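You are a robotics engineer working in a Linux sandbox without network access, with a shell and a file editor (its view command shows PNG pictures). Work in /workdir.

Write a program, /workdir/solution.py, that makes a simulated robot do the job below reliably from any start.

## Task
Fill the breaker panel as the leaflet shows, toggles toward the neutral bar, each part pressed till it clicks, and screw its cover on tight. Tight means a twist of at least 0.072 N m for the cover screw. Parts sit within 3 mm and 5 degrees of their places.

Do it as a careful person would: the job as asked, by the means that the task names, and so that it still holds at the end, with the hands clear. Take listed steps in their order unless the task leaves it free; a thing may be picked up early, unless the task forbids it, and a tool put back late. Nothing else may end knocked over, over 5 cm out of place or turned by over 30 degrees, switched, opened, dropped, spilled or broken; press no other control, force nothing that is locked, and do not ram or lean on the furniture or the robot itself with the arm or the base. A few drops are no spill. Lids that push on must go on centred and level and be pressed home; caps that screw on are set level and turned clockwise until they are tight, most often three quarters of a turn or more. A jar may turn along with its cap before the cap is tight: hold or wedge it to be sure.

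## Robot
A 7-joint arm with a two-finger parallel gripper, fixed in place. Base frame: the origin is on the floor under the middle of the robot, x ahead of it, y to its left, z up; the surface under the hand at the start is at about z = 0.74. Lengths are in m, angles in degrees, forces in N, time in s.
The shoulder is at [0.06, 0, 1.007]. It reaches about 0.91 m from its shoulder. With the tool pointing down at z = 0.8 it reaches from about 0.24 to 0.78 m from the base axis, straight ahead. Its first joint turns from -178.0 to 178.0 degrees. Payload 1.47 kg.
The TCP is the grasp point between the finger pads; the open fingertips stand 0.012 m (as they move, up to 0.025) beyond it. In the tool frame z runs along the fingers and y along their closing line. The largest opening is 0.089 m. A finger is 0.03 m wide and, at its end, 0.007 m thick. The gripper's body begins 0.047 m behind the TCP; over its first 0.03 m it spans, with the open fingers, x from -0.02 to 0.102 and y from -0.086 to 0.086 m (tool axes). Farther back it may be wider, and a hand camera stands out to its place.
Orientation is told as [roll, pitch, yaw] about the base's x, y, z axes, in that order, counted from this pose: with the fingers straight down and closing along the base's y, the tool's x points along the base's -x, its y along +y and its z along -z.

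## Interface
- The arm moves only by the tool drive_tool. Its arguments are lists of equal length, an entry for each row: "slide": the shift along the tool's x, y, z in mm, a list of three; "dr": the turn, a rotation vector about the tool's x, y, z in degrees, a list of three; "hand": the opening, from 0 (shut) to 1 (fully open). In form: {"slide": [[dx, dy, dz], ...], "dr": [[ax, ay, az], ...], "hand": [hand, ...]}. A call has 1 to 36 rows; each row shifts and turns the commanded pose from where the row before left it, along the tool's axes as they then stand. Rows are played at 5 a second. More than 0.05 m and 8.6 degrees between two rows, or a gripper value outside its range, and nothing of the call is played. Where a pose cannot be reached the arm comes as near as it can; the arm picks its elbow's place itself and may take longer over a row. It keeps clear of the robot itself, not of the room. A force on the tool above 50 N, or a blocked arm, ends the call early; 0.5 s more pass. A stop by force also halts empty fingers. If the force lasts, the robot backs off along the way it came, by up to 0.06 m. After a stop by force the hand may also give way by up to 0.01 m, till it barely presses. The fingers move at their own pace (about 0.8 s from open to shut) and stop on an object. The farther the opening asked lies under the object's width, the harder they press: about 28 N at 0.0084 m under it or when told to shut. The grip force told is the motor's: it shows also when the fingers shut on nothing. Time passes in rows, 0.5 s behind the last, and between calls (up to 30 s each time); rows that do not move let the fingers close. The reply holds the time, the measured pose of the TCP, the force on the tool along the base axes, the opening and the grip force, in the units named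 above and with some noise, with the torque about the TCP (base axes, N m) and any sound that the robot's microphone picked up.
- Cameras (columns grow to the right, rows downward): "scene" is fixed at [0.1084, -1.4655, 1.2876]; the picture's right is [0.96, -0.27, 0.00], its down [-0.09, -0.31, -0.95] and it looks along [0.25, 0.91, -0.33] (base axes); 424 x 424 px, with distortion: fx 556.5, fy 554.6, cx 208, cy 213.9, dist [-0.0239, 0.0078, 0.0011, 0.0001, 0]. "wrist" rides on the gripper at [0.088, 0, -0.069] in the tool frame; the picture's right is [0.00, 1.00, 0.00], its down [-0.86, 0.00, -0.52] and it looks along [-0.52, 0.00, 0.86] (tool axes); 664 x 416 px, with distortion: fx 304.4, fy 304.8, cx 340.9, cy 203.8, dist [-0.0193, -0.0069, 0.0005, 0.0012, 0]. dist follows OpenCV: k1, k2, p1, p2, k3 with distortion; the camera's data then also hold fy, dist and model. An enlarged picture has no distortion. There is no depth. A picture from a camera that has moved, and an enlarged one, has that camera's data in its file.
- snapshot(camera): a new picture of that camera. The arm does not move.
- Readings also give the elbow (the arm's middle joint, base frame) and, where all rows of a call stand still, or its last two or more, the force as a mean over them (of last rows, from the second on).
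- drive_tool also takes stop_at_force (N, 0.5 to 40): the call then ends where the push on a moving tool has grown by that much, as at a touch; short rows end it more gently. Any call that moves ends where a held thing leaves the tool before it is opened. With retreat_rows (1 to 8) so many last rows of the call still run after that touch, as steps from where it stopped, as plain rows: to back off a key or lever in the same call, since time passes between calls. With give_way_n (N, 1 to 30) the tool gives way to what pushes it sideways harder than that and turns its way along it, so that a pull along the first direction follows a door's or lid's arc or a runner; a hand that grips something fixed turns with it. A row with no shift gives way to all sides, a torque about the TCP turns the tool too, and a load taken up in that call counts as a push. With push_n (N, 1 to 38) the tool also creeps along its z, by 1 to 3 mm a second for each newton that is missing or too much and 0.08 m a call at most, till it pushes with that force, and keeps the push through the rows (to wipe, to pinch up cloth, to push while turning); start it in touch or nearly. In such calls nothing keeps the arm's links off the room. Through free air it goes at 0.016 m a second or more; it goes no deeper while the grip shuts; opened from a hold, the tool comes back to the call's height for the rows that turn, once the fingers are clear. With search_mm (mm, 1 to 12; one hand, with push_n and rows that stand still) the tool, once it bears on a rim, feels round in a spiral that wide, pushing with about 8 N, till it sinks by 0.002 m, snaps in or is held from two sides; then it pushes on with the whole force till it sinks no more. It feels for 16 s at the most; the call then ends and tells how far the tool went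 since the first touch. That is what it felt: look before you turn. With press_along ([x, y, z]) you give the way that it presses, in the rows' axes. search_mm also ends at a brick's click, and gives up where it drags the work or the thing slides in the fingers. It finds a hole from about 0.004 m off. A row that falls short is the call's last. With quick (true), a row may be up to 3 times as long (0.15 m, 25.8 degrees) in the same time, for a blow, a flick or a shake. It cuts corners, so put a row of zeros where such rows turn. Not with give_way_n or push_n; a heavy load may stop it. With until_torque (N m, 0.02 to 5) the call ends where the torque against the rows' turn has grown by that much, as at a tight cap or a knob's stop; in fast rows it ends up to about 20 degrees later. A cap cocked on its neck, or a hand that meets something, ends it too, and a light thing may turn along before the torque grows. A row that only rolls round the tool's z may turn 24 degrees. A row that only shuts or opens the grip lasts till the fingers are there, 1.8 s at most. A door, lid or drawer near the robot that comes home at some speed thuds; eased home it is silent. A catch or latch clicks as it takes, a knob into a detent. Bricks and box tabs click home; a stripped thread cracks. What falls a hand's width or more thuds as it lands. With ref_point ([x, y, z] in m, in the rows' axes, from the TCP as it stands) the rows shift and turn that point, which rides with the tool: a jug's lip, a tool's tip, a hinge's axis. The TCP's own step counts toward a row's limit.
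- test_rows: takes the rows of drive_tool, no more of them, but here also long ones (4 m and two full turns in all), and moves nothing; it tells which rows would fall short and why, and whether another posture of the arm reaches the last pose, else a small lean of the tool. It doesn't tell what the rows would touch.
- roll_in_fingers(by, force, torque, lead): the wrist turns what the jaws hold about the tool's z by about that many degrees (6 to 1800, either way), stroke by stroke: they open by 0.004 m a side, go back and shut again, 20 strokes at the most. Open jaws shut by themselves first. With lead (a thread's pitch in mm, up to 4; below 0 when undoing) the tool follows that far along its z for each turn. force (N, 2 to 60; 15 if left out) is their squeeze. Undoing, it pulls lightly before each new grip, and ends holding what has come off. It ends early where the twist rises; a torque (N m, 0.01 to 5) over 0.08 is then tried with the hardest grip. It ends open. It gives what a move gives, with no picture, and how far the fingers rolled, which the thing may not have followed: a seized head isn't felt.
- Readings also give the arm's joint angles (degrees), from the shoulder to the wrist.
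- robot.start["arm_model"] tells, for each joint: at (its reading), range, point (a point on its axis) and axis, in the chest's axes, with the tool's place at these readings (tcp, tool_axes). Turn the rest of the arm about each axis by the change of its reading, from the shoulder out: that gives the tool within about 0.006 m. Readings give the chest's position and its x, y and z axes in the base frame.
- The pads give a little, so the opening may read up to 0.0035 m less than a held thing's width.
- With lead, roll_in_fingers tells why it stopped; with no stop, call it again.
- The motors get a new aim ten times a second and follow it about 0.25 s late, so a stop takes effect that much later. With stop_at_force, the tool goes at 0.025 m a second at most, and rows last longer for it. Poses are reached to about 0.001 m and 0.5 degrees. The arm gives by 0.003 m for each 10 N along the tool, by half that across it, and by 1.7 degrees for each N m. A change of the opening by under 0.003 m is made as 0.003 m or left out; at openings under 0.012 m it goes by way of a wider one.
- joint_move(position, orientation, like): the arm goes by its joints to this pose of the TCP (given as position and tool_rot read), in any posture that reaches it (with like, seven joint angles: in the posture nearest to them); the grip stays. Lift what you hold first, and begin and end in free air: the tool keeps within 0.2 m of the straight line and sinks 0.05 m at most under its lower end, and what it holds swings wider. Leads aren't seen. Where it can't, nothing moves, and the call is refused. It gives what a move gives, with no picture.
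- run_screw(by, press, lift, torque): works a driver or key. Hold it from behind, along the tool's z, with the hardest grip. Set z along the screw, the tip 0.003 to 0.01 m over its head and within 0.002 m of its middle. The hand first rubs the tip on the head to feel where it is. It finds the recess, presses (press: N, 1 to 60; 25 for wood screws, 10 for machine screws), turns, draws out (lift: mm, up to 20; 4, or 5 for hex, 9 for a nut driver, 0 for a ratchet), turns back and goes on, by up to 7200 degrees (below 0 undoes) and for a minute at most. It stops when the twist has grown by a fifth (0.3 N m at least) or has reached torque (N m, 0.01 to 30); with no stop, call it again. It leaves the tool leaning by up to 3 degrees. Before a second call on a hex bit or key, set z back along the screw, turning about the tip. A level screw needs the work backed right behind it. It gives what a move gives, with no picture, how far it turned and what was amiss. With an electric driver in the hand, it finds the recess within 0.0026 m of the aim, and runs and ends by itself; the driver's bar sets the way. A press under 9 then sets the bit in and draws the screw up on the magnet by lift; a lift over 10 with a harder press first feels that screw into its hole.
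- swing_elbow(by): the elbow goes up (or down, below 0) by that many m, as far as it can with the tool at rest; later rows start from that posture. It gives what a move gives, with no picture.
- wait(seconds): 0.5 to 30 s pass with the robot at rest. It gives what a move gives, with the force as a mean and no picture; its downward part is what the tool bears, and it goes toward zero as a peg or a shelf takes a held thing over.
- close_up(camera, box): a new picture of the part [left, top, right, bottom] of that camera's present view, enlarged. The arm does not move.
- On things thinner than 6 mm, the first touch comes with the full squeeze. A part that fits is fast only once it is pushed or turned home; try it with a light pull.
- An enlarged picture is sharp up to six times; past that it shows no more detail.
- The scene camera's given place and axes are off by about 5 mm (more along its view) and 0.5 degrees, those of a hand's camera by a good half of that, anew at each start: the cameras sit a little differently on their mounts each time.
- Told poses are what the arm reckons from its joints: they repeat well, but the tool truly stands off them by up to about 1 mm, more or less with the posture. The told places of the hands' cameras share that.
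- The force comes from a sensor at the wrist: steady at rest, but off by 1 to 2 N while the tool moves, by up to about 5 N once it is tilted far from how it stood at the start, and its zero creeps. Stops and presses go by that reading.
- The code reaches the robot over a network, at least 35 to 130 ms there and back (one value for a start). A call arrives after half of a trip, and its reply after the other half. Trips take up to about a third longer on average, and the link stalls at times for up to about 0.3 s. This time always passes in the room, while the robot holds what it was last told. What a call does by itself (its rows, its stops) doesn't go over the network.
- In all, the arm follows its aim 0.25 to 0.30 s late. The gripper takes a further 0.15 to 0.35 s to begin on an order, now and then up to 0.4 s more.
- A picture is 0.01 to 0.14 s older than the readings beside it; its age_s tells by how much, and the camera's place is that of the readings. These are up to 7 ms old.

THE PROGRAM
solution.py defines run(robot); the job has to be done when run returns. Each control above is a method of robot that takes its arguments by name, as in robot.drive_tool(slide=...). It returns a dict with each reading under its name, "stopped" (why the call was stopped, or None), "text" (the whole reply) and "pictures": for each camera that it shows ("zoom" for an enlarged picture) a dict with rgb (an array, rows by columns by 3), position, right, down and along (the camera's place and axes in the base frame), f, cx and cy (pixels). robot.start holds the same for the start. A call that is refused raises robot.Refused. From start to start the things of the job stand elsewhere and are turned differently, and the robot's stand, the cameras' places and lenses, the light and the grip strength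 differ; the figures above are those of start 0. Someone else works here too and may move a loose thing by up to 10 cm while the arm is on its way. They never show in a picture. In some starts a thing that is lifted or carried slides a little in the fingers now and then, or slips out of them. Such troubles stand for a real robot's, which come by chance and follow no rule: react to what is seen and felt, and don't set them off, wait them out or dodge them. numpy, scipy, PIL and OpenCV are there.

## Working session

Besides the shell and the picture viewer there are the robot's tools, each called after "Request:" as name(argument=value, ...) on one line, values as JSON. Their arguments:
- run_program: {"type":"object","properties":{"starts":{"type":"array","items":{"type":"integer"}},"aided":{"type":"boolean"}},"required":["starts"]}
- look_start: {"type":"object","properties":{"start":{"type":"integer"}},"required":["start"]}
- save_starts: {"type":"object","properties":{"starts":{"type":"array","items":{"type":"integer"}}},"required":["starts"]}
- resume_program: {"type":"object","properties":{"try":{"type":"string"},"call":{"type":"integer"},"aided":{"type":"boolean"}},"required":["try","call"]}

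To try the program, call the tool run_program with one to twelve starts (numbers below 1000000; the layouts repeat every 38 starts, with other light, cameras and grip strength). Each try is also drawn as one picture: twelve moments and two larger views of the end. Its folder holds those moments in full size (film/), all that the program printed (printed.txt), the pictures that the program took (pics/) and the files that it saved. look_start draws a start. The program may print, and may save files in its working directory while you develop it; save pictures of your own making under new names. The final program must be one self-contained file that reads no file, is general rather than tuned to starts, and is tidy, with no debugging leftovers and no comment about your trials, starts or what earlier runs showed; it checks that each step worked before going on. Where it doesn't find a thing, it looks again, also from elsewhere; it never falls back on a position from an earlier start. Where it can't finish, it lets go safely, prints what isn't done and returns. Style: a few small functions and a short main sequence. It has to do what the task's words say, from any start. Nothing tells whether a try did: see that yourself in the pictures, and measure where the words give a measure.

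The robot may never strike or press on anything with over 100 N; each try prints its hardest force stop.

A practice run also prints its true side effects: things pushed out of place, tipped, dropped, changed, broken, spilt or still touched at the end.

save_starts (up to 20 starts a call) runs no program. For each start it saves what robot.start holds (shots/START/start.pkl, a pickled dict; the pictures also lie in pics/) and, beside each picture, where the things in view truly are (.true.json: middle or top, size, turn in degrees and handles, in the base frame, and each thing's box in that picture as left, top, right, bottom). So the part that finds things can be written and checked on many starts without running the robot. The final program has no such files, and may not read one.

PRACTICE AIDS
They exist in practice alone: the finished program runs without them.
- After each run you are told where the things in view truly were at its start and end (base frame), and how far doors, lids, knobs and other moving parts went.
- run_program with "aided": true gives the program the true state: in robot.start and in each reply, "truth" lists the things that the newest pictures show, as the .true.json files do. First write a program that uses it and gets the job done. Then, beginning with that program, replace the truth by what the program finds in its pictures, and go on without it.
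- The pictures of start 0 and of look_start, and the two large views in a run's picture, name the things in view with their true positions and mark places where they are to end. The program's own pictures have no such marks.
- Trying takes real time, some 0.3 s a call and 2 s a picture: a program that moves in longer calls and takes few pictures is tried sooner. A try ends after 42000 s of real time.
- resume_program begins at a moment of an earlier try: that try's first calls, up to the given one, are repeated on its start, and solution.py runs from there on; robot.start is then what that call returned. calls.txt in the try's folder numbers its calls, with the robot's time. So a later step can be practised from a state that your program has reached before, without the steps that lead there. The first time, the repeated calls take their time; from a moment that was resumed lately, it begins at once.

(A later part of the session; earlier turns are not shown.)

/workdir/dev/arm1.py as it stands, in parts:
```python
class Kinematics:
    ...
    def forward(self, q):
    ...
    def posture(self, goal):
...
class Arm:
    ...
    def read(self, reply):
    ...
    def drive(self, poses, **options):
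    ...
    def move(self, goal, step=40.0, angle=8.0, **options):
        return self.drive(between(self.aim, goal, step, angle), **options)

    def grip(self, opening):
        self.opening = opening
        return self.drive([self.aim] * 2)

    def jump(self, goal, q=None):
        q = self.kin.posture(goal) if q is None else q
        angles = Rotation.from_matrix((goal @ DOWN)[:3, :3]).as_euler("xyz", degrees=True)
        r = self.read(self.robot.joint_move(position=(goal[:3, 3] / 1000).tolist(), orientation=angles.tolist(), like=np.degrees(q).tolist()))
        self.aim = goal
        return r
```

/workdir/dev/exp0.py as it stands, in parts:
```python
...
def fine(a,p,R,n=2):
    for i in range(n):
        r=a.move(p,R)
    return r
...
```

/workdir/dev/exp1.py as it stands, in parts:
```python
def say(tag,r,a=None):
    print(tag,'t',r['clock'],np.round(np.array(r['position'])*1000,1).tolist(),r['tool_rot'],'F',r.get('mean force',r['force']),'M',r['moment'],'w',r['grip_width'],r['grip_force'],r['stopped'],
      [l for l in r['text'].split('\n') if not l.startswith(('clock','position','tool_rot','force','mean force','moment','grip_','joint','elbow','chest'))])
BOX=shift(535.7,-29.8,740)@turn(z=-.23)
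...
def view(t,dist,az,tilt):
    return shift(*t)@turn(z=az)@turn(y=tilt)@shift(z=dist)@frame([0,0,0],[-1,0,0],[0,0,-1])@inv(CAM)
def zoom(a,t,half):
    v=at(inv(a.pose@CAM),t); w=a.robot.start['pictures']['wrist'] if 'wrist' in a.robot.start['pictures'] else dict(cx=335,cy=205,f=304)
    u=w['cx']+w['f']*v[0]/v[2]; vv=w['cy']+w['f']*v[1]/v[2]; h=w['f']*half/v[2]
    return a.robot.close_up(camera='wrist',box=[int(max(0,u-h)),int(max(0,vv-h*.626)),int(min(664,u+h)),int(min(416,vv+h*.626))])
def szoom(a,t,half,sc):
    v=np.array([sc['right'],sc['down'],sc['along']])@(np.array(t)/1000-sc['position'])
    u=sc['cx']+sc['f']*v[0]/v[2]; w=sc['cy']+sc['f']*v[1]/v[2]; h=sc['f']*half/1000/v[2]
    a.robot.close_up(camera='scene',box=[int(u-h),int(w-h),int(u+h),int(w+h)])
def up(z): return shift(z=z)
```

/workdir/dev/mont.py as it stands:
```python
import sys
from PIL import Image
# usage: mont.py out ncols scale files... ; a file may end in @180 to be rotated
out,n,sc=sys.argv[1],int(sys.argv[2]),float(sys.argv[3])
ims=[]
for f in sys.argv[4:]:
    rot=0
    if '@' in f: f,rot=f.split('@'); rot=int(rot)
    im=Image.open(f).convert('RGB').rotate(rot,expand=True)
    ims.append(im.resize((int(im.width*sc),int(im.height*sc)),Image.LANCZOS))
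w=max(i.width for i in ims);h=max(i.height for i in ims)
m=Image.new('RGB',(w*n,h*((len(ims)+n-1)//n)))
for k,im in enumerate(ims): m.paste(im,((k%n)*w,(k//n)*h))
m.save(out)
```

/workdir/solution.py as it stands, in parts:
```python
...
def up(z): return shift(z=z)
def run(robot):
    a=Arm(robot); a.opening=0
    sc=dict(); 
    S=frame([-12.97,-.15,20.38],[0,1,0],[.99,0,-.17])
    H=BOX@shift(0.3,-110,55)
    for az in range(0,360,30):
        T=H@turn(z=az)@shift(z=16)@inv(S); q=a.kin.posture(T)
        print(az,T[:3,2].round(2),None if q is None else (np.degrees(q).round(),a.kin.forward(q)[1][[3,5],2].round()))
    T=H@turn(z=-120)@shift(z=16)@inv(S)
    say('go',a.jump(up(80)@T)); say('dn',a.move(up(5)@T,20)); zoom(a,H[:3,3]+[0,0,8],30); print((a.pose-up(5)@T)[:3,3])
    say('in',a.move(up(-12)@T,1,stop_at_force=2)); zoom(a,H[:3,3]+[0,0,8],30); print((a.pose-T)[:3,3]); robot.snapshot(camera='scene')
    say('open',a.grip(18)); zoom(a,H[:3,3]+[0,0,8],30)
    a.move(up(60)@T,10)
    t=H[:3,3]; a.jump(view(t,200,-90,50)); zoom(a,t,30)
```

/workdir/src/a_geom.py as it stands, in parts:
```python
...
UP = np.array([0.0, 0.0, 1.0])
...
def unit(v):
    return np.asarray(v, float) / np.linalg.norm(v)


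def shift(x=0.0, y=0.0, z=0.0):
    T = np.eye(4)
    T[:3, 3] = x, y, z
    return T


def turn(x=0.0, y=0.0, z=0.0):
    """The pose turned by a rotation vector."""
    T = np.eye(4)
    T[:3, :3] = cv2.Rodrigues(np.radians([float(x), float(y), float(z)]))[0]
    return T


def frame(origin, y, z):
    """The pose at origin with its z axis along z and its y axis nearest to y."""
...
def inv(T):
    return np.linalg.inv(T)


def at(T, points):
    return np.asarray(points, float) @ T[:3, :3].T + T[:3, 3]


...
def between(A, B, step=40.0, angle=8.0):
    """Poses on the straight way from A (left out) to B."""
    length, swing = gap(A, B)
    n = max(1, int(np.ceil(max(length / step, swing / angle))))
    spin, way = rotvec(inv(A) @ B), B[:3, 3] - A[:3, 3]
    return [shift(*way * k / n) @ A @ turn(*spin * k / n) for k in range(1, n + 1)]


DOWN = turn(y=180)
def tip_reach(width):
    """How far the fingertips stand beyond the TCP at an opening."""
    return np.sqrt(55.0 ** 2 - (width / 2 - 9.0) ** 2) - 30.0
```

View /tmp/a.png

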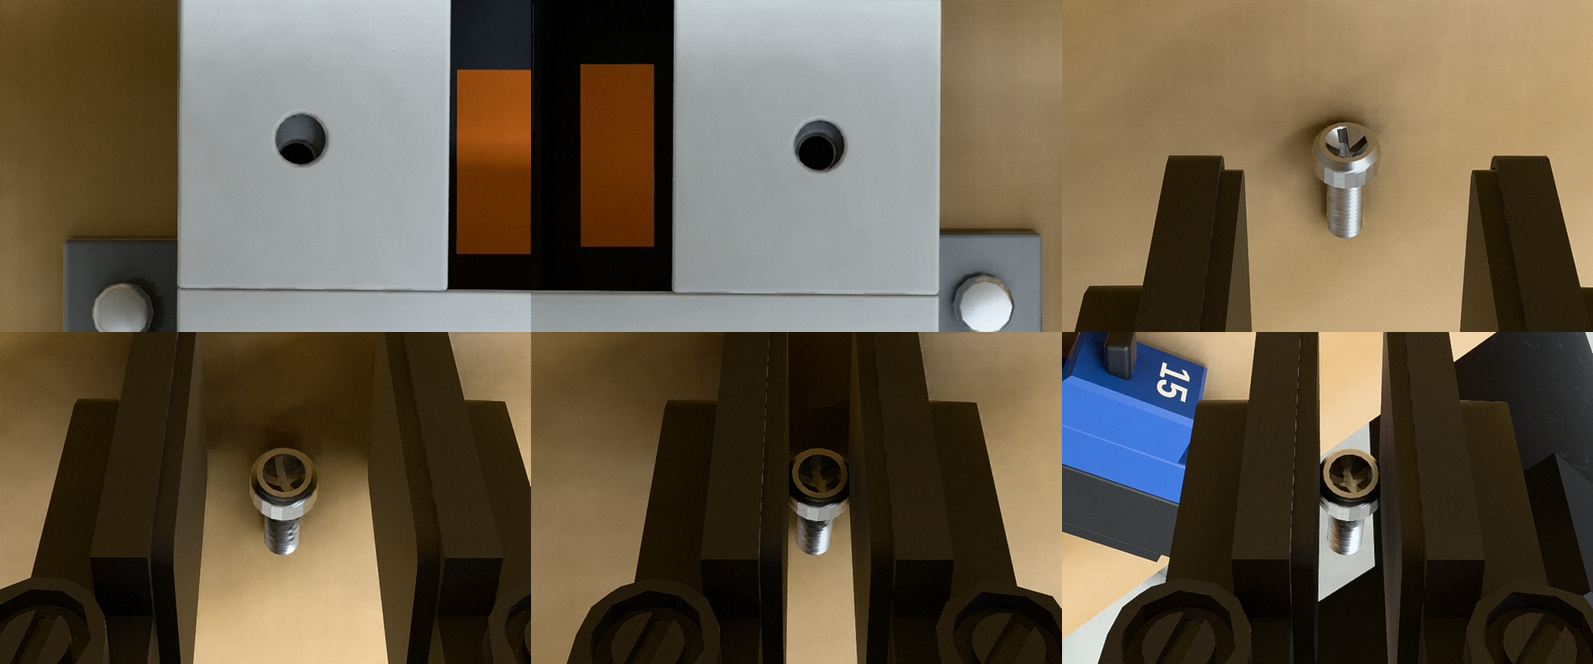

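```bash
cd /workdir; python3 - <<'E'
s=open('dev/arm1.py').read()
s=s[:s.index("    def jump(")]+'''    def jump(self, goal, q=None, depth=0):
        q = self.kin.posture(goal) if q is None else q
        angles = Rotation.from_matrix((goal @ DOWN)[:3, :3]).as_euler("xyz", degrees=True)
        try:
            r = self.read(self.robot.joint_move(position=(goal[:3, 3] / 1000).tolist(), orientation=angles.tolist(), like=np.degrees(q).tolist()))
        except self.robot.Refused as e:
            print('refused', e, depth)
            if depth > 2: raise
            mid = (q + self.joints) / 2
            print('mid', self.kin.forward(mid)[0][:3,3].round())
            self.jump(self.kin.forward(mid)[0], mid, depth + 1)
            return self.jump(goal, q, depth + 1)
        self.aim = goal
        return r
'''
open('dev/arm1.py','w').write(s)
t=open('solution.py').read(); t=t[t.index('def run(robot)'):]
t=t.replace("    for az in range(0,360,30):","    for az in ():").replace("say('go',a.jump(up(80)@T))","a.move(up(100)@a.aim); say('go',a.jump(up(150)@T))")
open('solution.py','w').write(open('src/a_geom.py').read()+s+open('dev/exp1.py').read()+t)
E
```

```text
(no output)
```

Request:
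resume_program(try="runs/009_start9", call=25)

```text
start 9: the program ran to its end; ended at 56 s after 12 calls; force stops 0; side effects: none; picture: runs/011_start9/film.png
truly, at the start (base frame, m): panel cover middle [0.453, 0.23, 0.75], turned -179.0 degrees; fifteen amp breaker middle [0.624, -0.488, 0.752], turned 89.0 degrees; twenty amp breaker middle [0.347, 0.041, 0.752], turned 47.0 degrees; thirty amp breaker middle [0.401, -0.44, 0.752], turned 23.0 degrees; blank filler middle [0.493, -0.224, 0.77], turned -93.0 degrees; twenty amp breaker middle [0.334, -0.432, 0.752], turned 103.0 degrees; fifteen amp breaker middle [0.33, -0.081, 0.752], turned 108.0 degrees; twenty amp breaker middle [0.671, -0.021, 0.752], turned -144.0 degrees; neutral bar middle [0.656, 0.196, 0.746], turned -163.0 degrees; cover screw middle [0.659, -0.231, 0.744], turned -164.0 degrees; cover screw middle [0.352, -0.196, 0.743], turned -169.0 degrees
truly, at the end (base frame, m): panel cover middle [0.512, -0.03, 0.802], turned -90.0 degrees; fifteen amp breaker middle [0.624, -0.488, 0.752], turned 89.0 degrees; twenty amp breaker middle [0.347, 0.041, 0.752], turned 47.0 degrees; thirty amp breaker middle [0.401, -0.44, 0.752], turned 23.0 degrees; blank filler middle [0.495, -0.225, 0.771], turned -93.0 degrees; twenty amp breaker middle [0.334, -0.432, 0.752], turned 103.0 degrees; fifteen amp breaker middle [0.33, -0.081, 0.752], turned 108.0 degrees; twenty amp breaker middle [0.671, -0.021, 0.752], turned -144.0 degrees; neutral bar middle [0.656, 0.196, 0.746], turned -163.0 degrees; cover screw middle [0.659, -0.231, 0.744], turned -164.0 degrees; cover screw middle [0.535, -0.132, 0.798], turned -122.0 degrees; cross screwdriver middle [0.596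, -0.289, 0.755], turned -86.0 degrees; breaker panel leaflet middle [0.843, -0.093, 0.873], turned -94.0 degrees
go t 44.6 [527.0, -155.5, 977.5] [1.3, 80.2, -118.8] F [-0.2, 0.1, 0.0] M [0.06, 0.04, -0.01] w 0.0089 27.8 None []
dn t 46.9 [528.5, -156.4, 837.7] [2.9, 78.0, -117.2] F [1.2, 0.3, 13.9] M [-0.98, 0.7, 0.01] w 0.0089 28.0 None []
[ 1.81957812 -1.06616001  5.46798047]
in t 48.2 [528.3, -156.6, 837.4] [2.9, 77.7, -117.1] F [-0.2, -0.4, 1.6] M [-0.06, 0.15, 0.03] w 0.0089 28.0 stopped in row 3: the force on the tool changed by as much as was asked; the commanded pose now lies on the row's line, as far along as the tool got ["stopped in row 3: the force on the tool changed by as much as was asked; the commanded pose now lies on the row's line, as far along as the tool got"]
[ 1.61957812 -1.26616001 10.16798047]
open t 49.8 [528.3, -156.3, 837.7] [2.8, 77.9, -117.2] F [0.08, -0.26, 0.52] M [0.08, 0.04, 0.04] w 0.0181 0.0 None []
```

```bash
cd /workdir; P=$(ls -d runs/011*)/pics; ls $P | grep png; rm /tmp/a.png; python3 dev/mont.py /tmp/a.png 3 .8 $(ls $P/*zoom.png | tail -4) $(ls $P/*scene.png | tail -1); tail -3 runs/011*/calls.txt
```

```text
038_zoom.png
040_zoom.png
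041_scene.png
043_zoom.png
047_zoom.png
35 51.6 s drive_tool
36 56.3 s joint_move
37 56.4 s close_up
```

View /tmp/a.png

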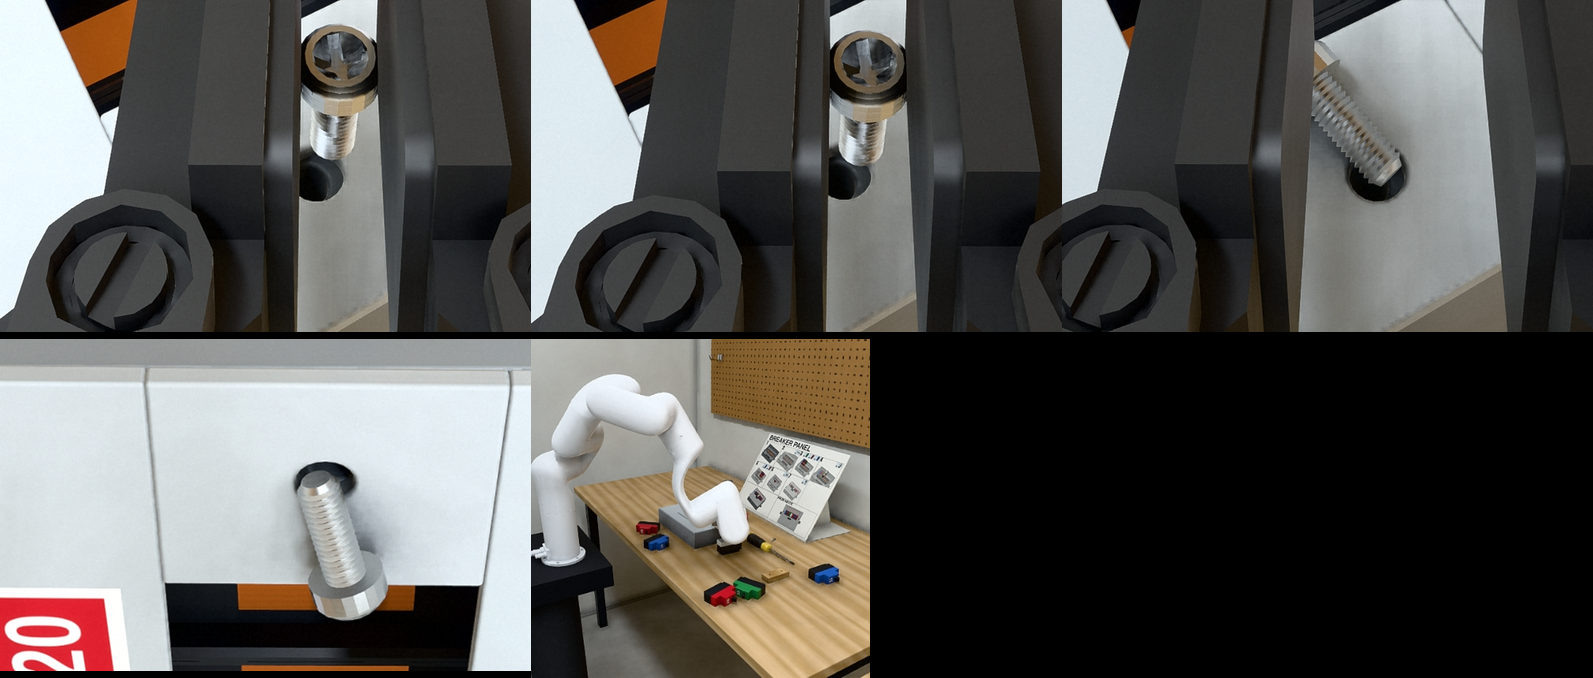

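```bash
cd /workdir; cat src/a_geom.py dev/arm1.py dev/exp1.py > solution.py; cat >> solution.py <<'E'
def run(robot):
    a=Arm(robot); sc=robot.start['pictures']['scene']
    C=shift(453,229.7,740)@turn(z=-179.24); G=shift(0,-12,11+tip_reach(12))@DOWN
    a.grip(30)
    a.jump(up(50)@C@G); a.move(C@G,10); a.grip(0)
    a.move(up(100)@C@G,20)
    C2=BOX@shift(-26.2,0,52)@turn(z=-89.7)
    a.move(up(50)@C2@G); a.move(up(6)@C2@G)
    a.move(up(-5)@C2@G,2,stop_at_force=6); a.grip(18); a.move(up(80)@C2@G)
    head=np.array([352+4.9,-196-4.9,744.7]); d=unit([-12.3,12.1,0])
    G=frame(head+d*(-12.5)+[0,0,tip_reach(9)-4.7+1.5],np.cross(UP,d),-UP)
    if G[:3,0]@d>0: G=G@turn(z=180)
    a.grip(22); a.jump(up(60)@G)
    a.move(up(-5)@G,3,stop_at_force=2); a.move(up(.6)@a.pose)
    say('grip',a.grip(0)); S=inv(a.pose)@frame(head,np.cross(UP,d),-d*np.cos(.17)+UP*np.sin(.17)); print(S.round(2).tolist())
    a.move(up(220)@a.aim,20)
    H=BOX@shift(0,110,55)
    T=H@turn(z=100)@shift(z=16)@inv(S)
    say('go',a.jump(up(150)@T)); say('dn',a.move(up(3)@T,20)); zoom(a,H[:3,3]+[0,0,8],30); print((a.pose-up(3)@T)[:3,3])
    say('in',a.move(up(-12)@T,1,stop_at_force=2)); zoom(a,H[:3,3]+[0,0,8],30); print((a.pose-T)[:3,3]); robot.snapshot(camera='scene')
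    say('open',a.grip(18)); zoom(a,H[:3,3]+[0,0,8],30)
    a.move(up(60)@T,10)
    t=H[:3,3]; a.jump(view(t,200,90,50)); zoom(a,t,30)
E
```

```text
(no output)
```

Request:
run_program(starts=[9])

```text
start 9: the program ran to its end; ended at 49 s after 27 calls; force stops 0; side effects: none; picture: runs/012_start9/film.png
truly, at the start (base frame, m): panel cover middle [0.453, 0.23, 0.75], turned -179.0 degrees; fifteen amp breaker middle [0.624, -0.488, 0.752], turned 89.0 degrees; twenty amp breaker middle [0.347, 0.041, 0.752], turned 47.0 degrees; thirty amp breaker middle [0.401, -0.44, 0.752], turned 23.0 degrees; blank filler middle [0.493, -0.224, 0.77], turned -93.0 degrees; twenty amp breaker middle [0.334, -0.432, 0.752], turned 103.0 degrees; fifteen amp breaker middle [0.33, -0.081, 0.752], turned 108.0 degrees; twenty amp breaker middle [0.671, -0.021, 0.752], turned -144.0 degrees; neutral bar middle [0.656, 0.196, 0.746], turned -163.0 degrees; cover screw middle [0.659, -0.231, 0.744], turned -164.0 degrees; cover screw middle [0.352, -0.196, 0.743], turned -169.0 degrees
truly, at the end (base frame, m): panel cover middle [0.511, -0.03, 0.802], turned -90.0 degrees; fifteen amp breaker middle [0.624, -0.488, 0.752], turned 89.0 degrees; twenty amp breaker middle [0.347, 0.041, 0.752], turned 47.0 degrees; thirty amp breaker middle [0.401, -0.44, 0.752], turned 23.0 degrees; blank filler middle [0.493, -0.224, 0.77], turned -93.0 degrees; twenty amp breaker middle [0.334, -0.432, 0.752], turned 103.0 degrees; fifteen amp breaker middle [0.33, -0.081, 0.752], turned 108.0 degrees; twenty amp breaker middle [0.671, -0.021, 0.752], turned -144.0 degrees; neutral bar middle [0.656, 0.196, 0.746], turned -163.0 degrees; cover screw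 middle [0.659, -0.231, 0.744], turned -164.0 degrees; cover screw middle [0.531, 0.08, 0.799], turned 109.0 degrees; breaker panel leaflet middle [0.843, -0.093, 0.873], turned -94.0 degrees; cross screwdriver middle [0.596, -0.289, 0.755], turned -86.0 degrees
grip t 29.2 [365.8, -209.7, 765.3] [-0.1, 0.1, 135.7] F [0.04, 0.0, 0.43] M [0.0, 0.01, 0.0] w 0.0089 28.0 None []
[[-0.17, -0.0, 0.99, -12.55], [-0.0, 1.0, 0.0, -0.05], [-0.99, -0.0, -0.17, 20.58], [0.0, 0.0, 0.0, 1.0]]
go t 36.0 [532.9, 98.3, 976.9] [1.6, 80.8, 101.6] F [0.4, -0.3, -0.4] M [-0.06, -0.06, -0.01] w 0.0089 27.5 None []
dn t 38.2 [533.3, 98.2, 829.5] [0.9, 80.7, 100.9] F [0.1, -0.1, 0.2] M [0.01, -0.06, 0.04] w 0.0089 27.9 None []
[ 0.27582036  0.08447443 -0.32068525]
in t 40.7 [533.3, 97.8, 824.1] [1.5, 80.7, 101.4] F [0.4, -0.1, 0.1] M [-0.04, -0.06, 0.0] w 0.0089 27.8 stopped in row 9: the force on the tool changed by as much as was asked; the commanded pose now lies on the row's line, as far along as the tool got ["stopped in row 9: the force on the tool changed by as much as was asked; the commanded pose now lies on the row's line, as far along as the tool got"]
[ 0.27582036 -0.31552557 -2.72068525]
open t 42.4 [533.3, 97.8, 824.1] [1.5, 80.7, 101.4] F [0.36, -0.14, -0.04] M [-0.01, -0.05, 0.0] w 0.0181 0.1 None []
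```

```bash
cd /workdir; P=$(ls -d runs/012*)/pics; rm /tmp/a.png; python3 dev/mont.py /tmp/a.png 4 .7 $(ls $P/*zoom.png | tail -4); tail -9 runs/012*/calls.txt
```

```text
19 38.3 s close_up
20 40.7 s drive_tool
21 40.8 s close_up
22 40.9 s snapshot
23 42.4 s drive_tool
24 42.5 s close_up
25 44.5 s drive_tool
26 49.2 s joint_move
27 49.3 s close_up
```

View /tmp/a.png

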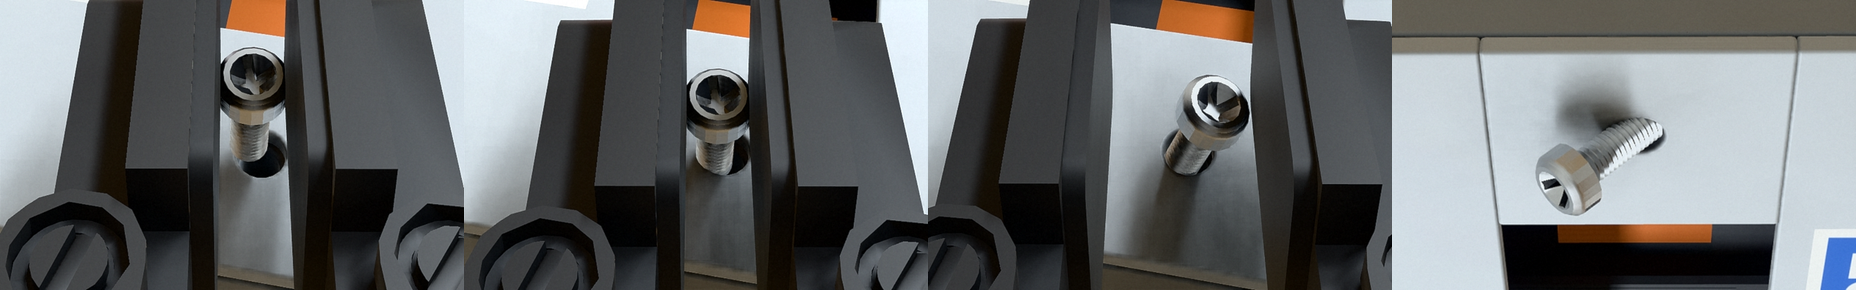

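```bash
cd /workdir; cat src/a_geom.py dev/arm1.py dev/exp1.py > solution.py; cat >> solution.py <<'E'
def run(robot):
    a=Arm(robot); a.opening=0
    S=frame([-12.55,-.05,20.58],[0,1,0],[.99,0,-.17])
    H=BOX@shift(0,110,55)
    T=H@turn(z=100)@shift(z=16)@inv(S); a.aim=up(3)@T
    T=T@shift(y=1.5)
    a.move(up(1)@T); zoom(a,H[:3,3]+[0,0,8],25)
    for z in range(-1,-8,-1):
        r=a.move(up(z)@T); r=a.grip(0); print(z,(a.pose-T)[:3,3].round(1),r['mean force'],[l for l in r['text'].split('\n') if 'sound' in l or 'hear' in l])
        if z in (-3,-5): zoom(a,H[:3,3]+[0,0,8],25)
        if a.force[2]>5: break
    zoom(a,H[:3,3]+[0,0,8],25)
    say('open',a.grip(18)); zoom(a,H[:3,3]+[0,0,8],25)
    a.move(up(60)@T,10)
    t=H[:3,3]; a.jump(view(t,200,90,50)); zoom(a,t,30)
E
```

```text
(no output)
```

Request:
resume_program(try="runs/012_start9", call=18)

```text
start 9: the program ran to its end; ended at 61 s after 24 calls; force stops 0; side effects: none; picture: runs/013_start9/film.png
truly, at the start (base frame, m): panel cover middle [0.453, 0.23, 0.75], turned -179.0 degrees; fifteen amp breaker middle [0.624, -0.488, 0.752], turned 89.0 degrees; twenty amp breaker middle [0.347, 0.041, 0.752], turned 47.0 degrees; thirty amp breaker middle [0.401, -0.44, 0.752], turned 23.0 degrees; blank filler middle [0.493, -0.224, 0.77], turned -93.0 degrees; twenty amp breaker middle [0.334, -0.432, 0.752], turned 103.0 degrees; fifteen amp breaker middle [0.33, -0.081, 0.752], turned 108.0 degrees; twenty amp breaker middle [0.671, -0.021, 0.752], turned -144.0 degrees; neutral bar middle [0.656, 0.196, 0.746], turned -163.0 degrees; cover screw middle [0.659, -0.231, 0.744], turned -164.0 degrees; cover screw middle [0.352, -0.196, 0.743], turned -169.0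 degrees
truly, at the end (base frame, m): panel cover middle [0.511, -0.03, 0.802], turned -90.0 degrees; fifteen amp breaker middle [0.624, -0.488, 0.752], turned 89.0 degrees; twenty amp breaker middle [0.347, 0.041, 0.752], turned 47.0 degrees; thirty amp breaker middle [0.401, -0.44, 0.752], turned 23.0 degrees; blank filler middle [0.493, -0.224, 0.77], turned -93.0 degrees; twenty amp breaker middle [0.334, -0.432, 0.752], turned 103.0 degrees; fifteen amp breaker middle [0.33, -0.081, 0.752], turned 108.0 degrees; twenty amp breaker middle [0.671, -0.021, 0.752], turned -144.0 degrees; neutral bar middle [0.656, 0.196, 0.746], turned -163.0 degrees; cover screw middle [0.659, -0.231, 0.744], turned -164.0 degrees; cover screw middle [0.535, 0.079, 0.795], turned 115.0 degrees; breaker panel leaflet middle [0.843, -0.093, 0.873], turned -94.0 degrees; cross screwdriver middle [0.596, -0.289, 0.755], turned -86.0 degrees
-1 [-0.  -0.4 -0.5] [0.32, -0.24, -0.27] []
-2 [-0.  -0.4 -1.4] [0.45, -0.05, -0.1] []
-3 [-0.  -0.5 -2.4] [0.44, -0.13, -0.14] []
-4 [-0.1 -0.2 -3.4] [0.45, -0.13, -0.03] []
-5 [-0.  -0.3 -4.6] [0.4, -0.14, -0.19] []
-6 [ 0.1 -0.2 -5.7] [0.44, -0.11, -0.18] []
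-7 [-0.1 -0.5 -7.6] [0.63, -0.32, -0.27] []
open t 54.0 [531.4, 97.3, 819.5] [-0.5, 80.3, 99.5] F [0.29, -0.37, -0.21] M [-0.04, -0.07, 0.03] w 0.0181 0.0 None []
```

```bash
cd /workdir; P=$(ls -d runs/013*)/pics; rm /tmp/a.png; python3 dev/mont.py /tmp/a.png 3 .7 $(ls $P/*zoom.png ); tail -3 runs/013*/calls.txt
```

```text
40 56.2 s drive_tool
41 60.9 s joint_move
42 61.0 s close_up
```

View /tmp/a.png

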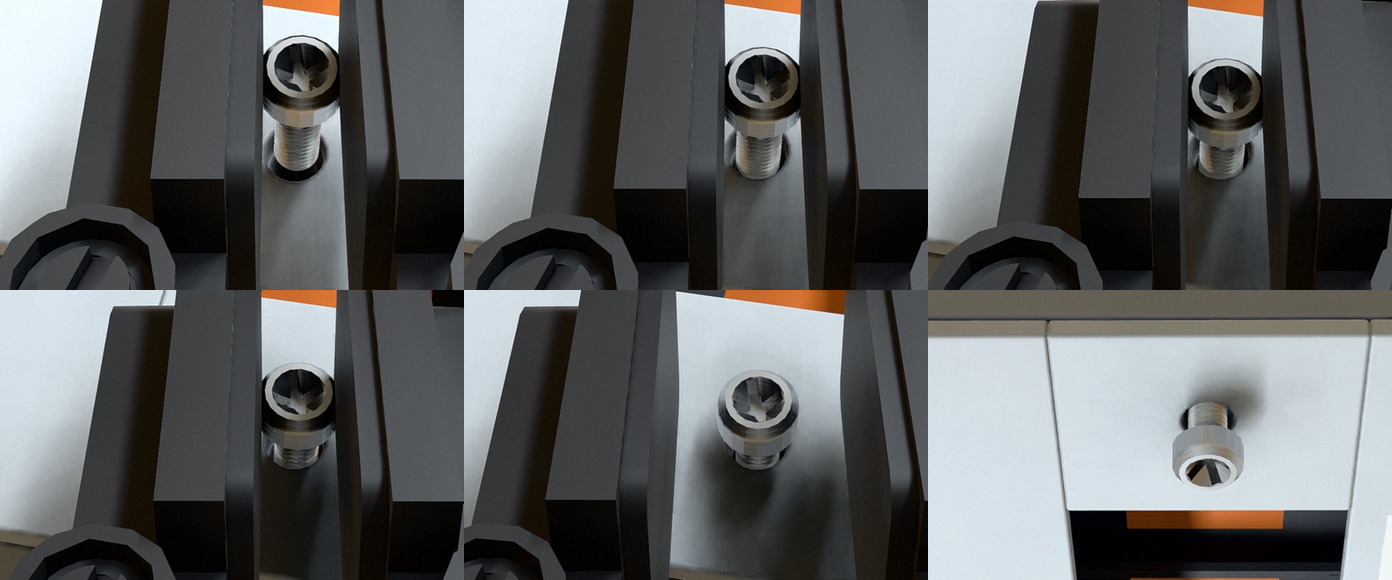

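```bash
cd /workdir; cat src/a_geom.py dev/arm1.py dev/exp1.py > solution.py; cat >> solution.py <<'E'
def run(robot):
    a=Arm(robot); a.opening=18
    H=BOX@shift(0,110,55); t=H[:3,3]
    T=H@turn(z=-90)@shift(z=5.8+tip_reach(9))@DOWN
    a.jump(up(40)@T); a.move(T,10); say('at',a.grip(18)); zoom(a,t+[0,0,5],25)
    for i in range(5):
        r=a.read(robot.roll_in_fingers(by=720,force=15,torque=0.075,lead=0.8)); say('roll',r); print(r['joint angles']); zoom(a,t+[0,0,3],25)
        if r['stopped']: break
    a.aim=a.pose
    a.move(up(60)@T,10)
    a.jump(view(t,200,90,60)); zoom(a,t,30)
E
```

```text
(no output)
```

Request:
resume_program(try="runs/013_start9", call=41)

```text
start 9: the program ran to its end; ended at 223 s after 15 calls; force stops 1, the hardest at 79 N; side effects: panel cover is still touched; picture: runs/014_start9/film.png
truly, at the start (base frame, m): panel cover middle [0.453, 0.23, 0.75], turned -179.0 degrees; fifteen amp breaker middle [0.624, -0.488, 0.752], turned 89.0 degrees; twenty amp breaker middle [0.347, 0.041, 0.752], turned 47.0 degrees; thirty amp breaker middle [0.401, -0.44, 0.752], turned 23.0 degrees; blank filler middle [0.493, -0.224, 0.77], turned -93.0 degrees; twenty amp breaker middle [0.334, -0.432, 0.752], turned 103.0 degrees; fifteen amp breaker middle [0.33, -0.081, 0.752], turned 108.0 degrees; twenty amp breaker middle [0.671, -0.021, 0.752], turned -144.0 degrees; neutral bar middle [0.656, 0.196, 0.746], turned -163.0 degrees; cover screw middle [0.659, -0.231, 0.744], turned -164.0 degrees; cover screw middle [0.352, -0.196, 0.743], turned -169.0 degrees
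truly, at the end (base frame, m): panel cover middle [0.511, -0.029, 0.802], turned -90.0 degrees; fifteen amp breaker middle [0.624, -0.488, 0.752], turned 89.0 degrees; twenty amp breaker middle [0.347, 0.041, 0.752], turned 47.0 degrees; thirty amp breaker middle [0.401, -0.44, 0.752], turned 23.0 degrees; blank filler middle [0.493, -0.224, 0.77], turned -93.0 degrees; twenty amp breaker middle [0.334, -0.432, 0.752], turned 103.0 degrees; fifteen amp breaker middle [0.33, -0.081, 0.752], turned 108.0 degrees; twenty amp breaker middle [0.671, -0.021, 0.752], turned -144.0 degrees; neutral bar middle [0.656, 0.196, 0.746], turned -163.0 degrees; cover screw middle [0.535, 0.079, 0.79], turned 97.0 degrees; breaker panel leaflet middle [0.843, -0.093, 0.873], turned -94.0 degrees; cross screwdriver middle [0.596, -0.289, 0.755], turned -86.0 degrees
at t 64.6 [535.7, 80.1, 825.5] [-0.2, 0.0, -90.1] F [0.29, -0.06, 0.05] M [0.0, 0.03, 0.0] w 0.0181 0.0 None []
roll t 105.1 [535.5, 78.6, 823.8] [0.4, 0.2, 94.4] F [-0.46, 0.04, 0.15] M [0.04, 0.02, -0.01] w 0.0149 0.1 None ['fingers rolled: 720.0', 'strokes: 5']
[26.9, 15.1, -17.8, 124.3, 6.6, 41.8, 90.2]
roll t 154.4 [535.4, 79.3, 822.1] [0.8, -0.3, 94.4] F [-0.02, 0.08, 0.28] M [-0.01, -0.01, -0.01] w 0.0149 0.1 None ['fingers rolled: 720.0', 'strokes: 5']
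[20.1, 15.1, -11.0, 124.0, 4.7, 42.0, 91.5]
roll t 203.7 [535.3, 79.3, 820.6] [1.2, -0.3, 94.0] F [-0.01, 0.12, 0.22] M [-0.01, 0.04, 0.0] w 0.0149 0.1 None ['fingers rolled: 720.0', 'strokes: 5']
[18.2, 15.3, -9.0, 123.7, 4.1, 42.3, 92.4]
roll t 215.9 [535.5, 79.7, 820.6] [0.7, 0.4, 66.1] F [-0.1, 0.06, 0.01] M [-0.03, 0.0, 0.0] w 0.0149 0.1 the twist at the wrist rose to the torque asked for ['fingers rolled: 21.0', 'strokes: 2', 'stopped: the twist at the wrist rose to the torque asked for']
[22.0, 15.4, -12.8, 124.0, 5.1, 41.8, 119.7]
```

```bash
cd /workdir; P=$(ls -d runs/014*)/pics; rm /tmp/a.png; python3 dev/mont.py /tmp/a.png 4 .6 $(ls $P/*zoom.png ); tail -12 runs/014*/calls.txt
```

```text
45 64.8 s close_up
46 105.1 s roll_in_fingers
47 105.2 s close_up
48 154.4 s roll_in_fingers
49 154.6 s close_up
50 203.7 s roll_in_fingers
51 203.8 s close_up
52 215.9 s roll_in_fingers
53 216.0 s close_up
54 220.2 s drive_tool
55 222.8 s joint_move
56 222.9 s close_up
```

View /tmp/a.png

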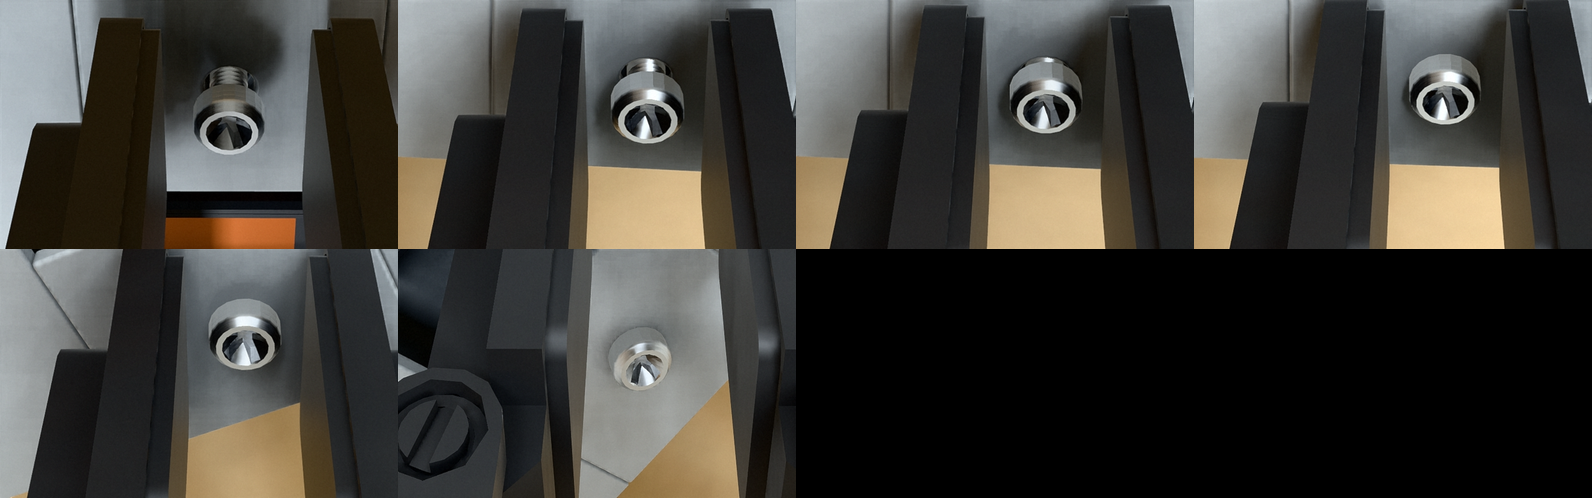

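```bash
cd /workdir
cat src/a_geom.py dev/arm1.py dev/exp1.py > solution.py; cat >> solution.py <<'E'
import time
def run(robot):
    a=Arm(robot); a.opening=15
    H=BOX@shift(0,110,55); t=H[:3,3]
    for tq in (.075,.1,.1,.13,.16,.2,.25,.3,.4,.5):
        t0=time.time()
        r=a.read(robot.roll_in_fingers(by=28,force=15,torque=tq,lead=0.8)); say('roll %.2f %.1f'%(tq,time.time()-t0),r)
        a.aim=a.pose; a.move(a.aim@turn(z=-10))
    zoom(a,t+[0,0,3],25)
    a.move(up(60)@a.aim,10)
E
```

```text
(no output)
```

Request:
resume_program(try="runs/014_start9", call=52)

```text
start 9: the program ran to its end; ended at 311 s after 22 calls; force stops 0; side effects: none; picture: runs/015_start9/film.png
truly, at the start (base frame, m): panel cover middle [0.453, 0.23, 0.75], turned -179.0 degrees; fifteen amp breaker middle [0.624, -0.488, 0.752], turned 89.0 degrees; twenty amp breaker middle [0.347, 0.041, 0.752], turned 47.0 degrees; thirty amp breaker middle [0.401, -0.44, 0.752], turned 23.0 degrees; blank filler middle [0.493, -0.224, 0.77], turned -93.0 degrees; twenty amp breaker middle [0.334, -0.432, 0.752], turned 103.0 degrees; fifteen amp breaker middle [0.33, -0.081, 0.752], turned 108.0 degrees; twenty amp breaker middle [0.671, -0.021, 0.752], turned -144.0 degrees; neutral bar middle [0.656, 0.196, 0.746], turned -163.0 degrees; cover screw middle [0.659, -0.231, 0.744], turned -164.0 degrees; cover screw middle [0.352, -0.196, 0.743], turned -169.0 degrees
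truly, at the end (base frame, m): panel cover middle [0.511, -0.03, 0.802], turned -90.0 degrees; fifteen amp breaker middle [0.624, -0.488, 0.752], turned 89.0 degrees; twenty amp breaker middle [0.347, 0.041, 0.752], turned 47.0 degrees; thirty amp breaker middle [0.401, -0.44, 0.752], turned 23.0 degrees; blank filler middle [0.493, -0.224, 0.77], turned -93.0 degrees; twenty amp breaker middle [0.334, -0.432, 0.752], turned 103.0 degrees; fifteen amp breaker middle [0.33, -0.081, 0.752], turned 108.0 degrees; twenty amp breaker middle [0.671, -0.021, 0.752], turned -144.0 degrees; neutral bar middle [0.656, 0.196, 0.746], turned -163.0 degrees; cover screw middle [0.659, -0.231, 0.744], turned -164.0 degrees; cover screw middle [0.535, 0.079, 0.79], turned 93.0 degrees; breaker panel leaflet middle [0.843, -0.093, 0.873], turned -94.0 degrees; cross screwdriver middle [0.596, -0.289, 0.755], turned -86.0 degrees
roll 0.07 11.9 t 227.5 [535.7, 79.5, 820.6] [0.7, 0.4, 63.2] F [-0.41, 0.25, 0.08] M [-0.04, -0.02, 0.0] w 0.0149 0.0 the twist at the wrist rose to the torque asked for ['fingers rolled: 2.0', 'strokes: 2', 'stopped: the twist at the wrist rose to the torque asked for']
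roll 0.10 13.1 t 240.4 [535.6, 79.4, 820.5] [0.6, 0.5, 58.3] F [-0.05, 0.16, 0.08] M [-0.02, -0.01, 0.0] w 0.0143 0.0 the twist at the wrist rose to the torque asked for ['fingers rolled: 10.0', 'strokes: 2', 'stopped: the twist at the wrist rose to the torque asked for']
roll 0.10 11.8 t 253.2 [535.5, 79.3, 820.6] [0.6, 0.4, 60.0] F [-0.13, 0.06, -0.05] M [-0.02, 0.0, 0.0] w 0.0149 0.2 the twist at the wrist rose to the torque asked for ['fingers rolled: 2.0', 'strokes: 2', 'stopped: the twist at the wrist rose to the torque asked for']
roll 0.13 6.9 t 260.4 [535.9, 79.4, 820.6] [0.4, 0.5, 41.9] F [-0.15, 0.18, -0.08] M [-0.03, -0.04, 0.0] w 0.0143 0.0 None ['fingers rolled: 28.0', 'strokes: 1']
roll 0.16 6.8 t 267.0 [535.8, 79.2, 820.5] [0.2, 0.7, 23.7] F [-0.17, -0.05, 0.04] M [0.0, -0.01, 0.0] w 0.0149 0.0 None ['fingers rolled: 28.0', 'strokes: 1']
roll 0.20 7.0 t 274.2 [535.8, 79.1, 820.5] [0.2, 0.7, 5.9] F [-0.12, -0.08, -0.11] M [0.0, 0.0, 0.0] w 0.0149 0.1 None ['fingers rolled: 28.0', 'strokes: 1']
roll 0.25 14.3 t 287.8 [535.7, 79.1, 820.4] [0.4, 0.3, 48.7] F [0.28, 0.27, -0.07] M [0.02, 0.03, 0.0] w 0.0143 0.0 None ['fingers rolled: 28.0', 'strokes: 1']
roll 0.30 7.5 t 294.7 [535.8, 79.1, 820.4] [0.3, 0.7, 31.0] F [-0.03, 0.2, 0.15] M [-0.03, -0.03, -0.01] w 0.0149 0.2 None ['fingers rolled: 28.0', 'strokes: 1']
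roll 0.40 7.4 t 301.3 [535.8, 78.9, 820.4] [0.2, 0.7, 12.8] F [-0.31, 0.17, 0.04] M [-0.02, -0.07, 0.0] w 0.0149 0.0 None ['fingers rolled: 28.0', 'strokes: 1']
roll 0.50 7.3 t 308.0 [536.1, 78.8, 820.6] [-0.3, 0.8, -5.1] F [-0.36, -0.13, 0.07] M [0.0, -0.05, 0.0] w 0.0149 0.1 None ['fingers rolled: 28.0', 'strokes: 1']
```

```bash
cd /workdir
cat src/a_geom.py dev/arm1.py dev/exp1.py > solution.py; cat >> solution.py <<'E'
import time
def swing(a,G,A,B,lift):
    a.move(up(lift)@A@G,20); n=between(up(lift)@A,up(lift)@B,30,7); a.drive([p@G for p in n])
def run(robot):
    a=Arm(robot); sc=robot.start['pictures']['scene']; t0=time.time()
    F=shift(656,196,746)@turn(z=-163)
    P=frame(F[:3,3],UP,-F[:3,1]); 
    e=P[:3,0]*np.sign(-P[1,0]*0+P[0,0])*-1   # end towards robot goes up
    def corner(c,zt,y,side):  # tool with a fingertip corner at c
        T=frame(c,y,zt); return T
    zt=unit(-e-UP); y=np.cross(zt,unit(UP-e))
    T=frame(P[:3,3]+25*e-5*UP,y,zt)@shift(16,0,-tip_reach(16))
    print(T.round(2)); G=inv(P)@T
    a.grip(32); a.jump(up(60)@T@shift(z=-30)); a.move(T@shift(z=-30)); say('at',a.move(T,10)); say('grip',a.grip(0))
    ax=np.cross(e,UP); Q=shift(480,330,790)@turn(z=0)@turn(*ax*90)@shift(*-P[:3,3])@P; Q[:3,3]=[640,170,790]
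    swing(a,G,P,Q,60); say('w',a.grip(0)); a.move(up(4)@Q@G,20); say('set',a.move(up(-4)@Q@G,2,stop_at_force=3)); szoom(a,Q[:3,3],90,sc); say('open',a.grip(34))
    a.move(a.aim@shift(z=-40),10); a.move(up(60)@a.aim); szoom(a,Q[:3,3],90,sc)
    b=Q[:3,2]; zt=unit(-b-UP); x=unit(b-UP)
    T=frame(Q[:3,3]+20*UP-6*b,np.cross(zt,x),zt)@shift(-16,0,-tip_reach(12)); G=inv(Q)@T
    a.jump(up(50)@T@shift(z=-45)); a.move(T@shift(z=-45)); say('at',a.move(T,10)); zoom(a,at(a.pose,[0,0,20]),50); say('grip',a.grip(0))
    W=shift(*Q[:3,3])@turn(*np.cross(b,UP)*90)@shift(*-Q[:3,3])@Q; W[:3,3]=[620,200,748]
    swing(a,G,Q,up(42)@W,30); a.move(up(4)@W@G,20); say('set',a.move(up(-4)@W@G,2,stop_at_force=3)); a.grip(30); a.move(a.aim@shift(z=-30),10); a.move(up(50)@a.aim)
    G=shift(z=-1+tip_reach(12))@DOWN
    if (W@G)[1,0]<0: G=G@turn(z=180)
    a.jump(up(60)@W@G); zoom(a,W[:3,3],70); a.move(W@G,10); say('grip',a.grip(0)); a.move(up(120)@W@G)
    D=BOX@shift(-78,0,25+8)@turn(z=90)
    if (D@G)[1,0]<0: D=D@turn(z=180)
    a.jump(up(80)@D@G); a.move(up(4)@D@G,20); zoom(a,D[:3,3],70)
    for f in (4,12,25,38):
        say('push%d'%f,a.move(up(-15)@a.aim,2,stop_at_force=f)); print((inv(D@G)@a.pose)[:3,3].round(1))
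    a.grip(22); a.move(up(100)@a.aim,20)
    # blank
    P=shift(493,-224,740)@turn(z=-93+90*0); G=shift(-5,0,46+tip_reach(38))@DOWN
    P=shift(493,-224,740)@turn(z=87)
    a.grip(56); a.jump(up(50)@P@G); zoom(a,P[:3,3]+[0,0,50],60); a.move(P@G,10); say('grip',a.grip(0)); a.move(up(100)@P@G); say('w',a.grip(0))
    D=BOX@shift(0,0,7)@turn(z=90); a.move(up(93)@D@G); a.move(up(9)@D@G,20);  zoom(a,D[:3,3]+[0,0,30],70)
    for f in (4,12,25,38):
        say('push%d'%f,a.move(up(-15)@a.aim,2,stop_at_force=f)); print((inv(D@G)@a.pose)[:3,3].round(1))
    a.grip(50); a.move(up(100)@a.aim,20); zoom(a,D[:3,3],150); print(time.time()-t0)
E
```

```text
(no output)
```

Request:
run_program(starts=[9])

```text
start 9: the program ran to its end; ended at 89 s after 58 calls; force stops 0; side effects: none; picture: runs/016_start9/film.png
truly, at the start (base frame, m): panel cover middle [0.453, 0.23, 0.75], turned -179.0 degrees; fifteen amp breaker middle [0.624, -0.488, 0.752], turned 89.0 degrees; twenty amp breaker middle [0.347, 0.041, 0.752], turned 47.0 degrees; thirty amp breaker middle [0.401, -0.44, 0.752], turned 23.0 degrees; blank filler middle [0.493, -0.224, 0.77], turned -93.0 degrees; twenty amp breaker middle [0.334, -0.432, 0.752], turned 103.0 degrees; fifteen amp breaker middle [0.33, -0.081, 0.752], turned 108.0 degrees; twenty amp breaker middle [0.671, -0.021, 0.752], turned -144.0 degrees; neutral bar middle [0.656, 0.196, 0.746], turned -163.0 degrees; cover screw middle [0.659, -0.231, 0.744], turned -164.0 degrees; cover screw middle [0.352, -0.196, 0.743], turned -169.0 degrees
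truly, at the end (base frame, m): panel cover middle [0.453, 0.23, 0.75], turned -179.0 degrees; fifteen amp breaker middle [0.624, -0.488, 0.752], turned 89.0 degrees; twenty amp breaker middle [0.347, 0.041, 0.752], turned 47.0 degrees; thirty amp breaker middle [0.401, -0.44, 0.752], turned 23.0 degrees; blank filler middle [0.535, -0.03, 0.777], turned -90.0 degrees; twenty amp breaker middle [0.334, -0.432, 0.752], turned 103.0 degrees; fifteen amp breaker middle [0.33, -0.081, 0.752], turned 108.0 degrees; twenty amp breaker middle [0.671, -0.021, 0.752], turned -144.0 degrees; neutral bar middle [0.588, 0.15, 0.748], turned -145.0 degrees; cover screw middle [0.352, -0.196, 0.743], turned -169.0 degrees; cross screwdriver middle [0.596, -0.289, 0.755], turned -86.0 degrees; breaker panel leaflet middle [0.843, -0.093, 0.873], turned -94.0 degrees
t 56.6 [457.9, -29.3, 788.0] [0.3, 0.1, -90.2] F [-0.2, -0.2, 1.1] M [0.03, 0.02, 0.0] w 0.0 22.5 stopped in row 7: the force on the tool changed by as much as was asked; the commanded pose now lies on the row's line, as far along as the tool got ["stopped in row 7: the force on the tool changed by as much as was asked; the commanded pose now lies on the row's line, as far along as the tool got"]
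[0.2 0.2 8.9]
push38 t 59.0 [457.9, -29.3, 787.9] [0.1, 0.1, -90.2] F [-1.0, -0.2, 1.6] M [0.04, 0.0, 0.01] w 0.0 22.5 stopped in row 8: the force on the tool changed by as much as was asked; the commanded pose now lies on the row's line, as far along as the tool got ["stopped in row 8: the force on the tool changed by as much as was asked; the commanded pose now lies on the row's line, as far along as the tool got"]
[0.2 0.2 9. ]
grip t 71.2 [492.7, -228.5, 810.7] [0.0, 0.0, 87.1] F [0.09, -0.21, 0.22] M [0.02, 0.0, 0.0] w 0.0381 27.4 None []
w t 73.6 [492.7, -228.1, 910.1] [0.0, 0.0, 87.1] F [0.08, 0.11, -0.13] M [-0.04, 0.04, 0.0] w 0.0381 27.8 None []
push4 t 78.6 [535.2, -34.7, 820.7] [0.0, 0.2, 89.7] F [0.0, -0.1, -0.2] M [0.0, 0.04, 0.0] w 0.0381 27.6 stopped in row 5: the force on the tool changed by as much as was asked; the commanded pose now lies on the row's line, as far along as the tool got ["stopped in row 5: the force on the tool changed by as much as was asked; the commanded pose now lies on the row's line, as far along as the tool got"]
[-0.1  0.5 -3.6]
push12 t 80.6 [535.5, -34.5, 817.8] [0.1, 0.1, 89.8] F [-0.2, 0.0, 1.0] M [0.02, 0.04, 0.0] w 0.0381 28.0 stopped in row 7: the force on the tool changed by as much as was asked; the commanded pose now lies on the row's line, as far along as the tool got ["stopped in row 7: the force on the tool changed by as much as was asked; the commanded pose now lies on the row's line, as far along as the tool got"]
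[-0.3  0.2 -0.7]
push25 t 82.7 [535.1, -34.8, 816.6] [0.4, 0.0, 90.0] F [-4.5, -0.9, 2.6] M [0.02, 0.02, 0.0] w 0.0381 27.9 stopped in row 8: the force on the tool changed by as much as was asked; the commanded pose now lies on the row's line, as far along as the tool got ['heard: snap', "stopped in row 8: the force on the tool changed by as much as was asked; the commanded pose now lies on the row's line, as far along as the tool got"]
[0.  0.6 0.5]
push38 t 85.0 [535.2, -34.8, 816.5] [0.5, 0.0, 90.0] F [-15.9, -0.6, 29.6] M [0.1, 0.42, 0.03] w 0.0381 27.4 None []
[0.  0.5 0.6]
77.57353854179382
```

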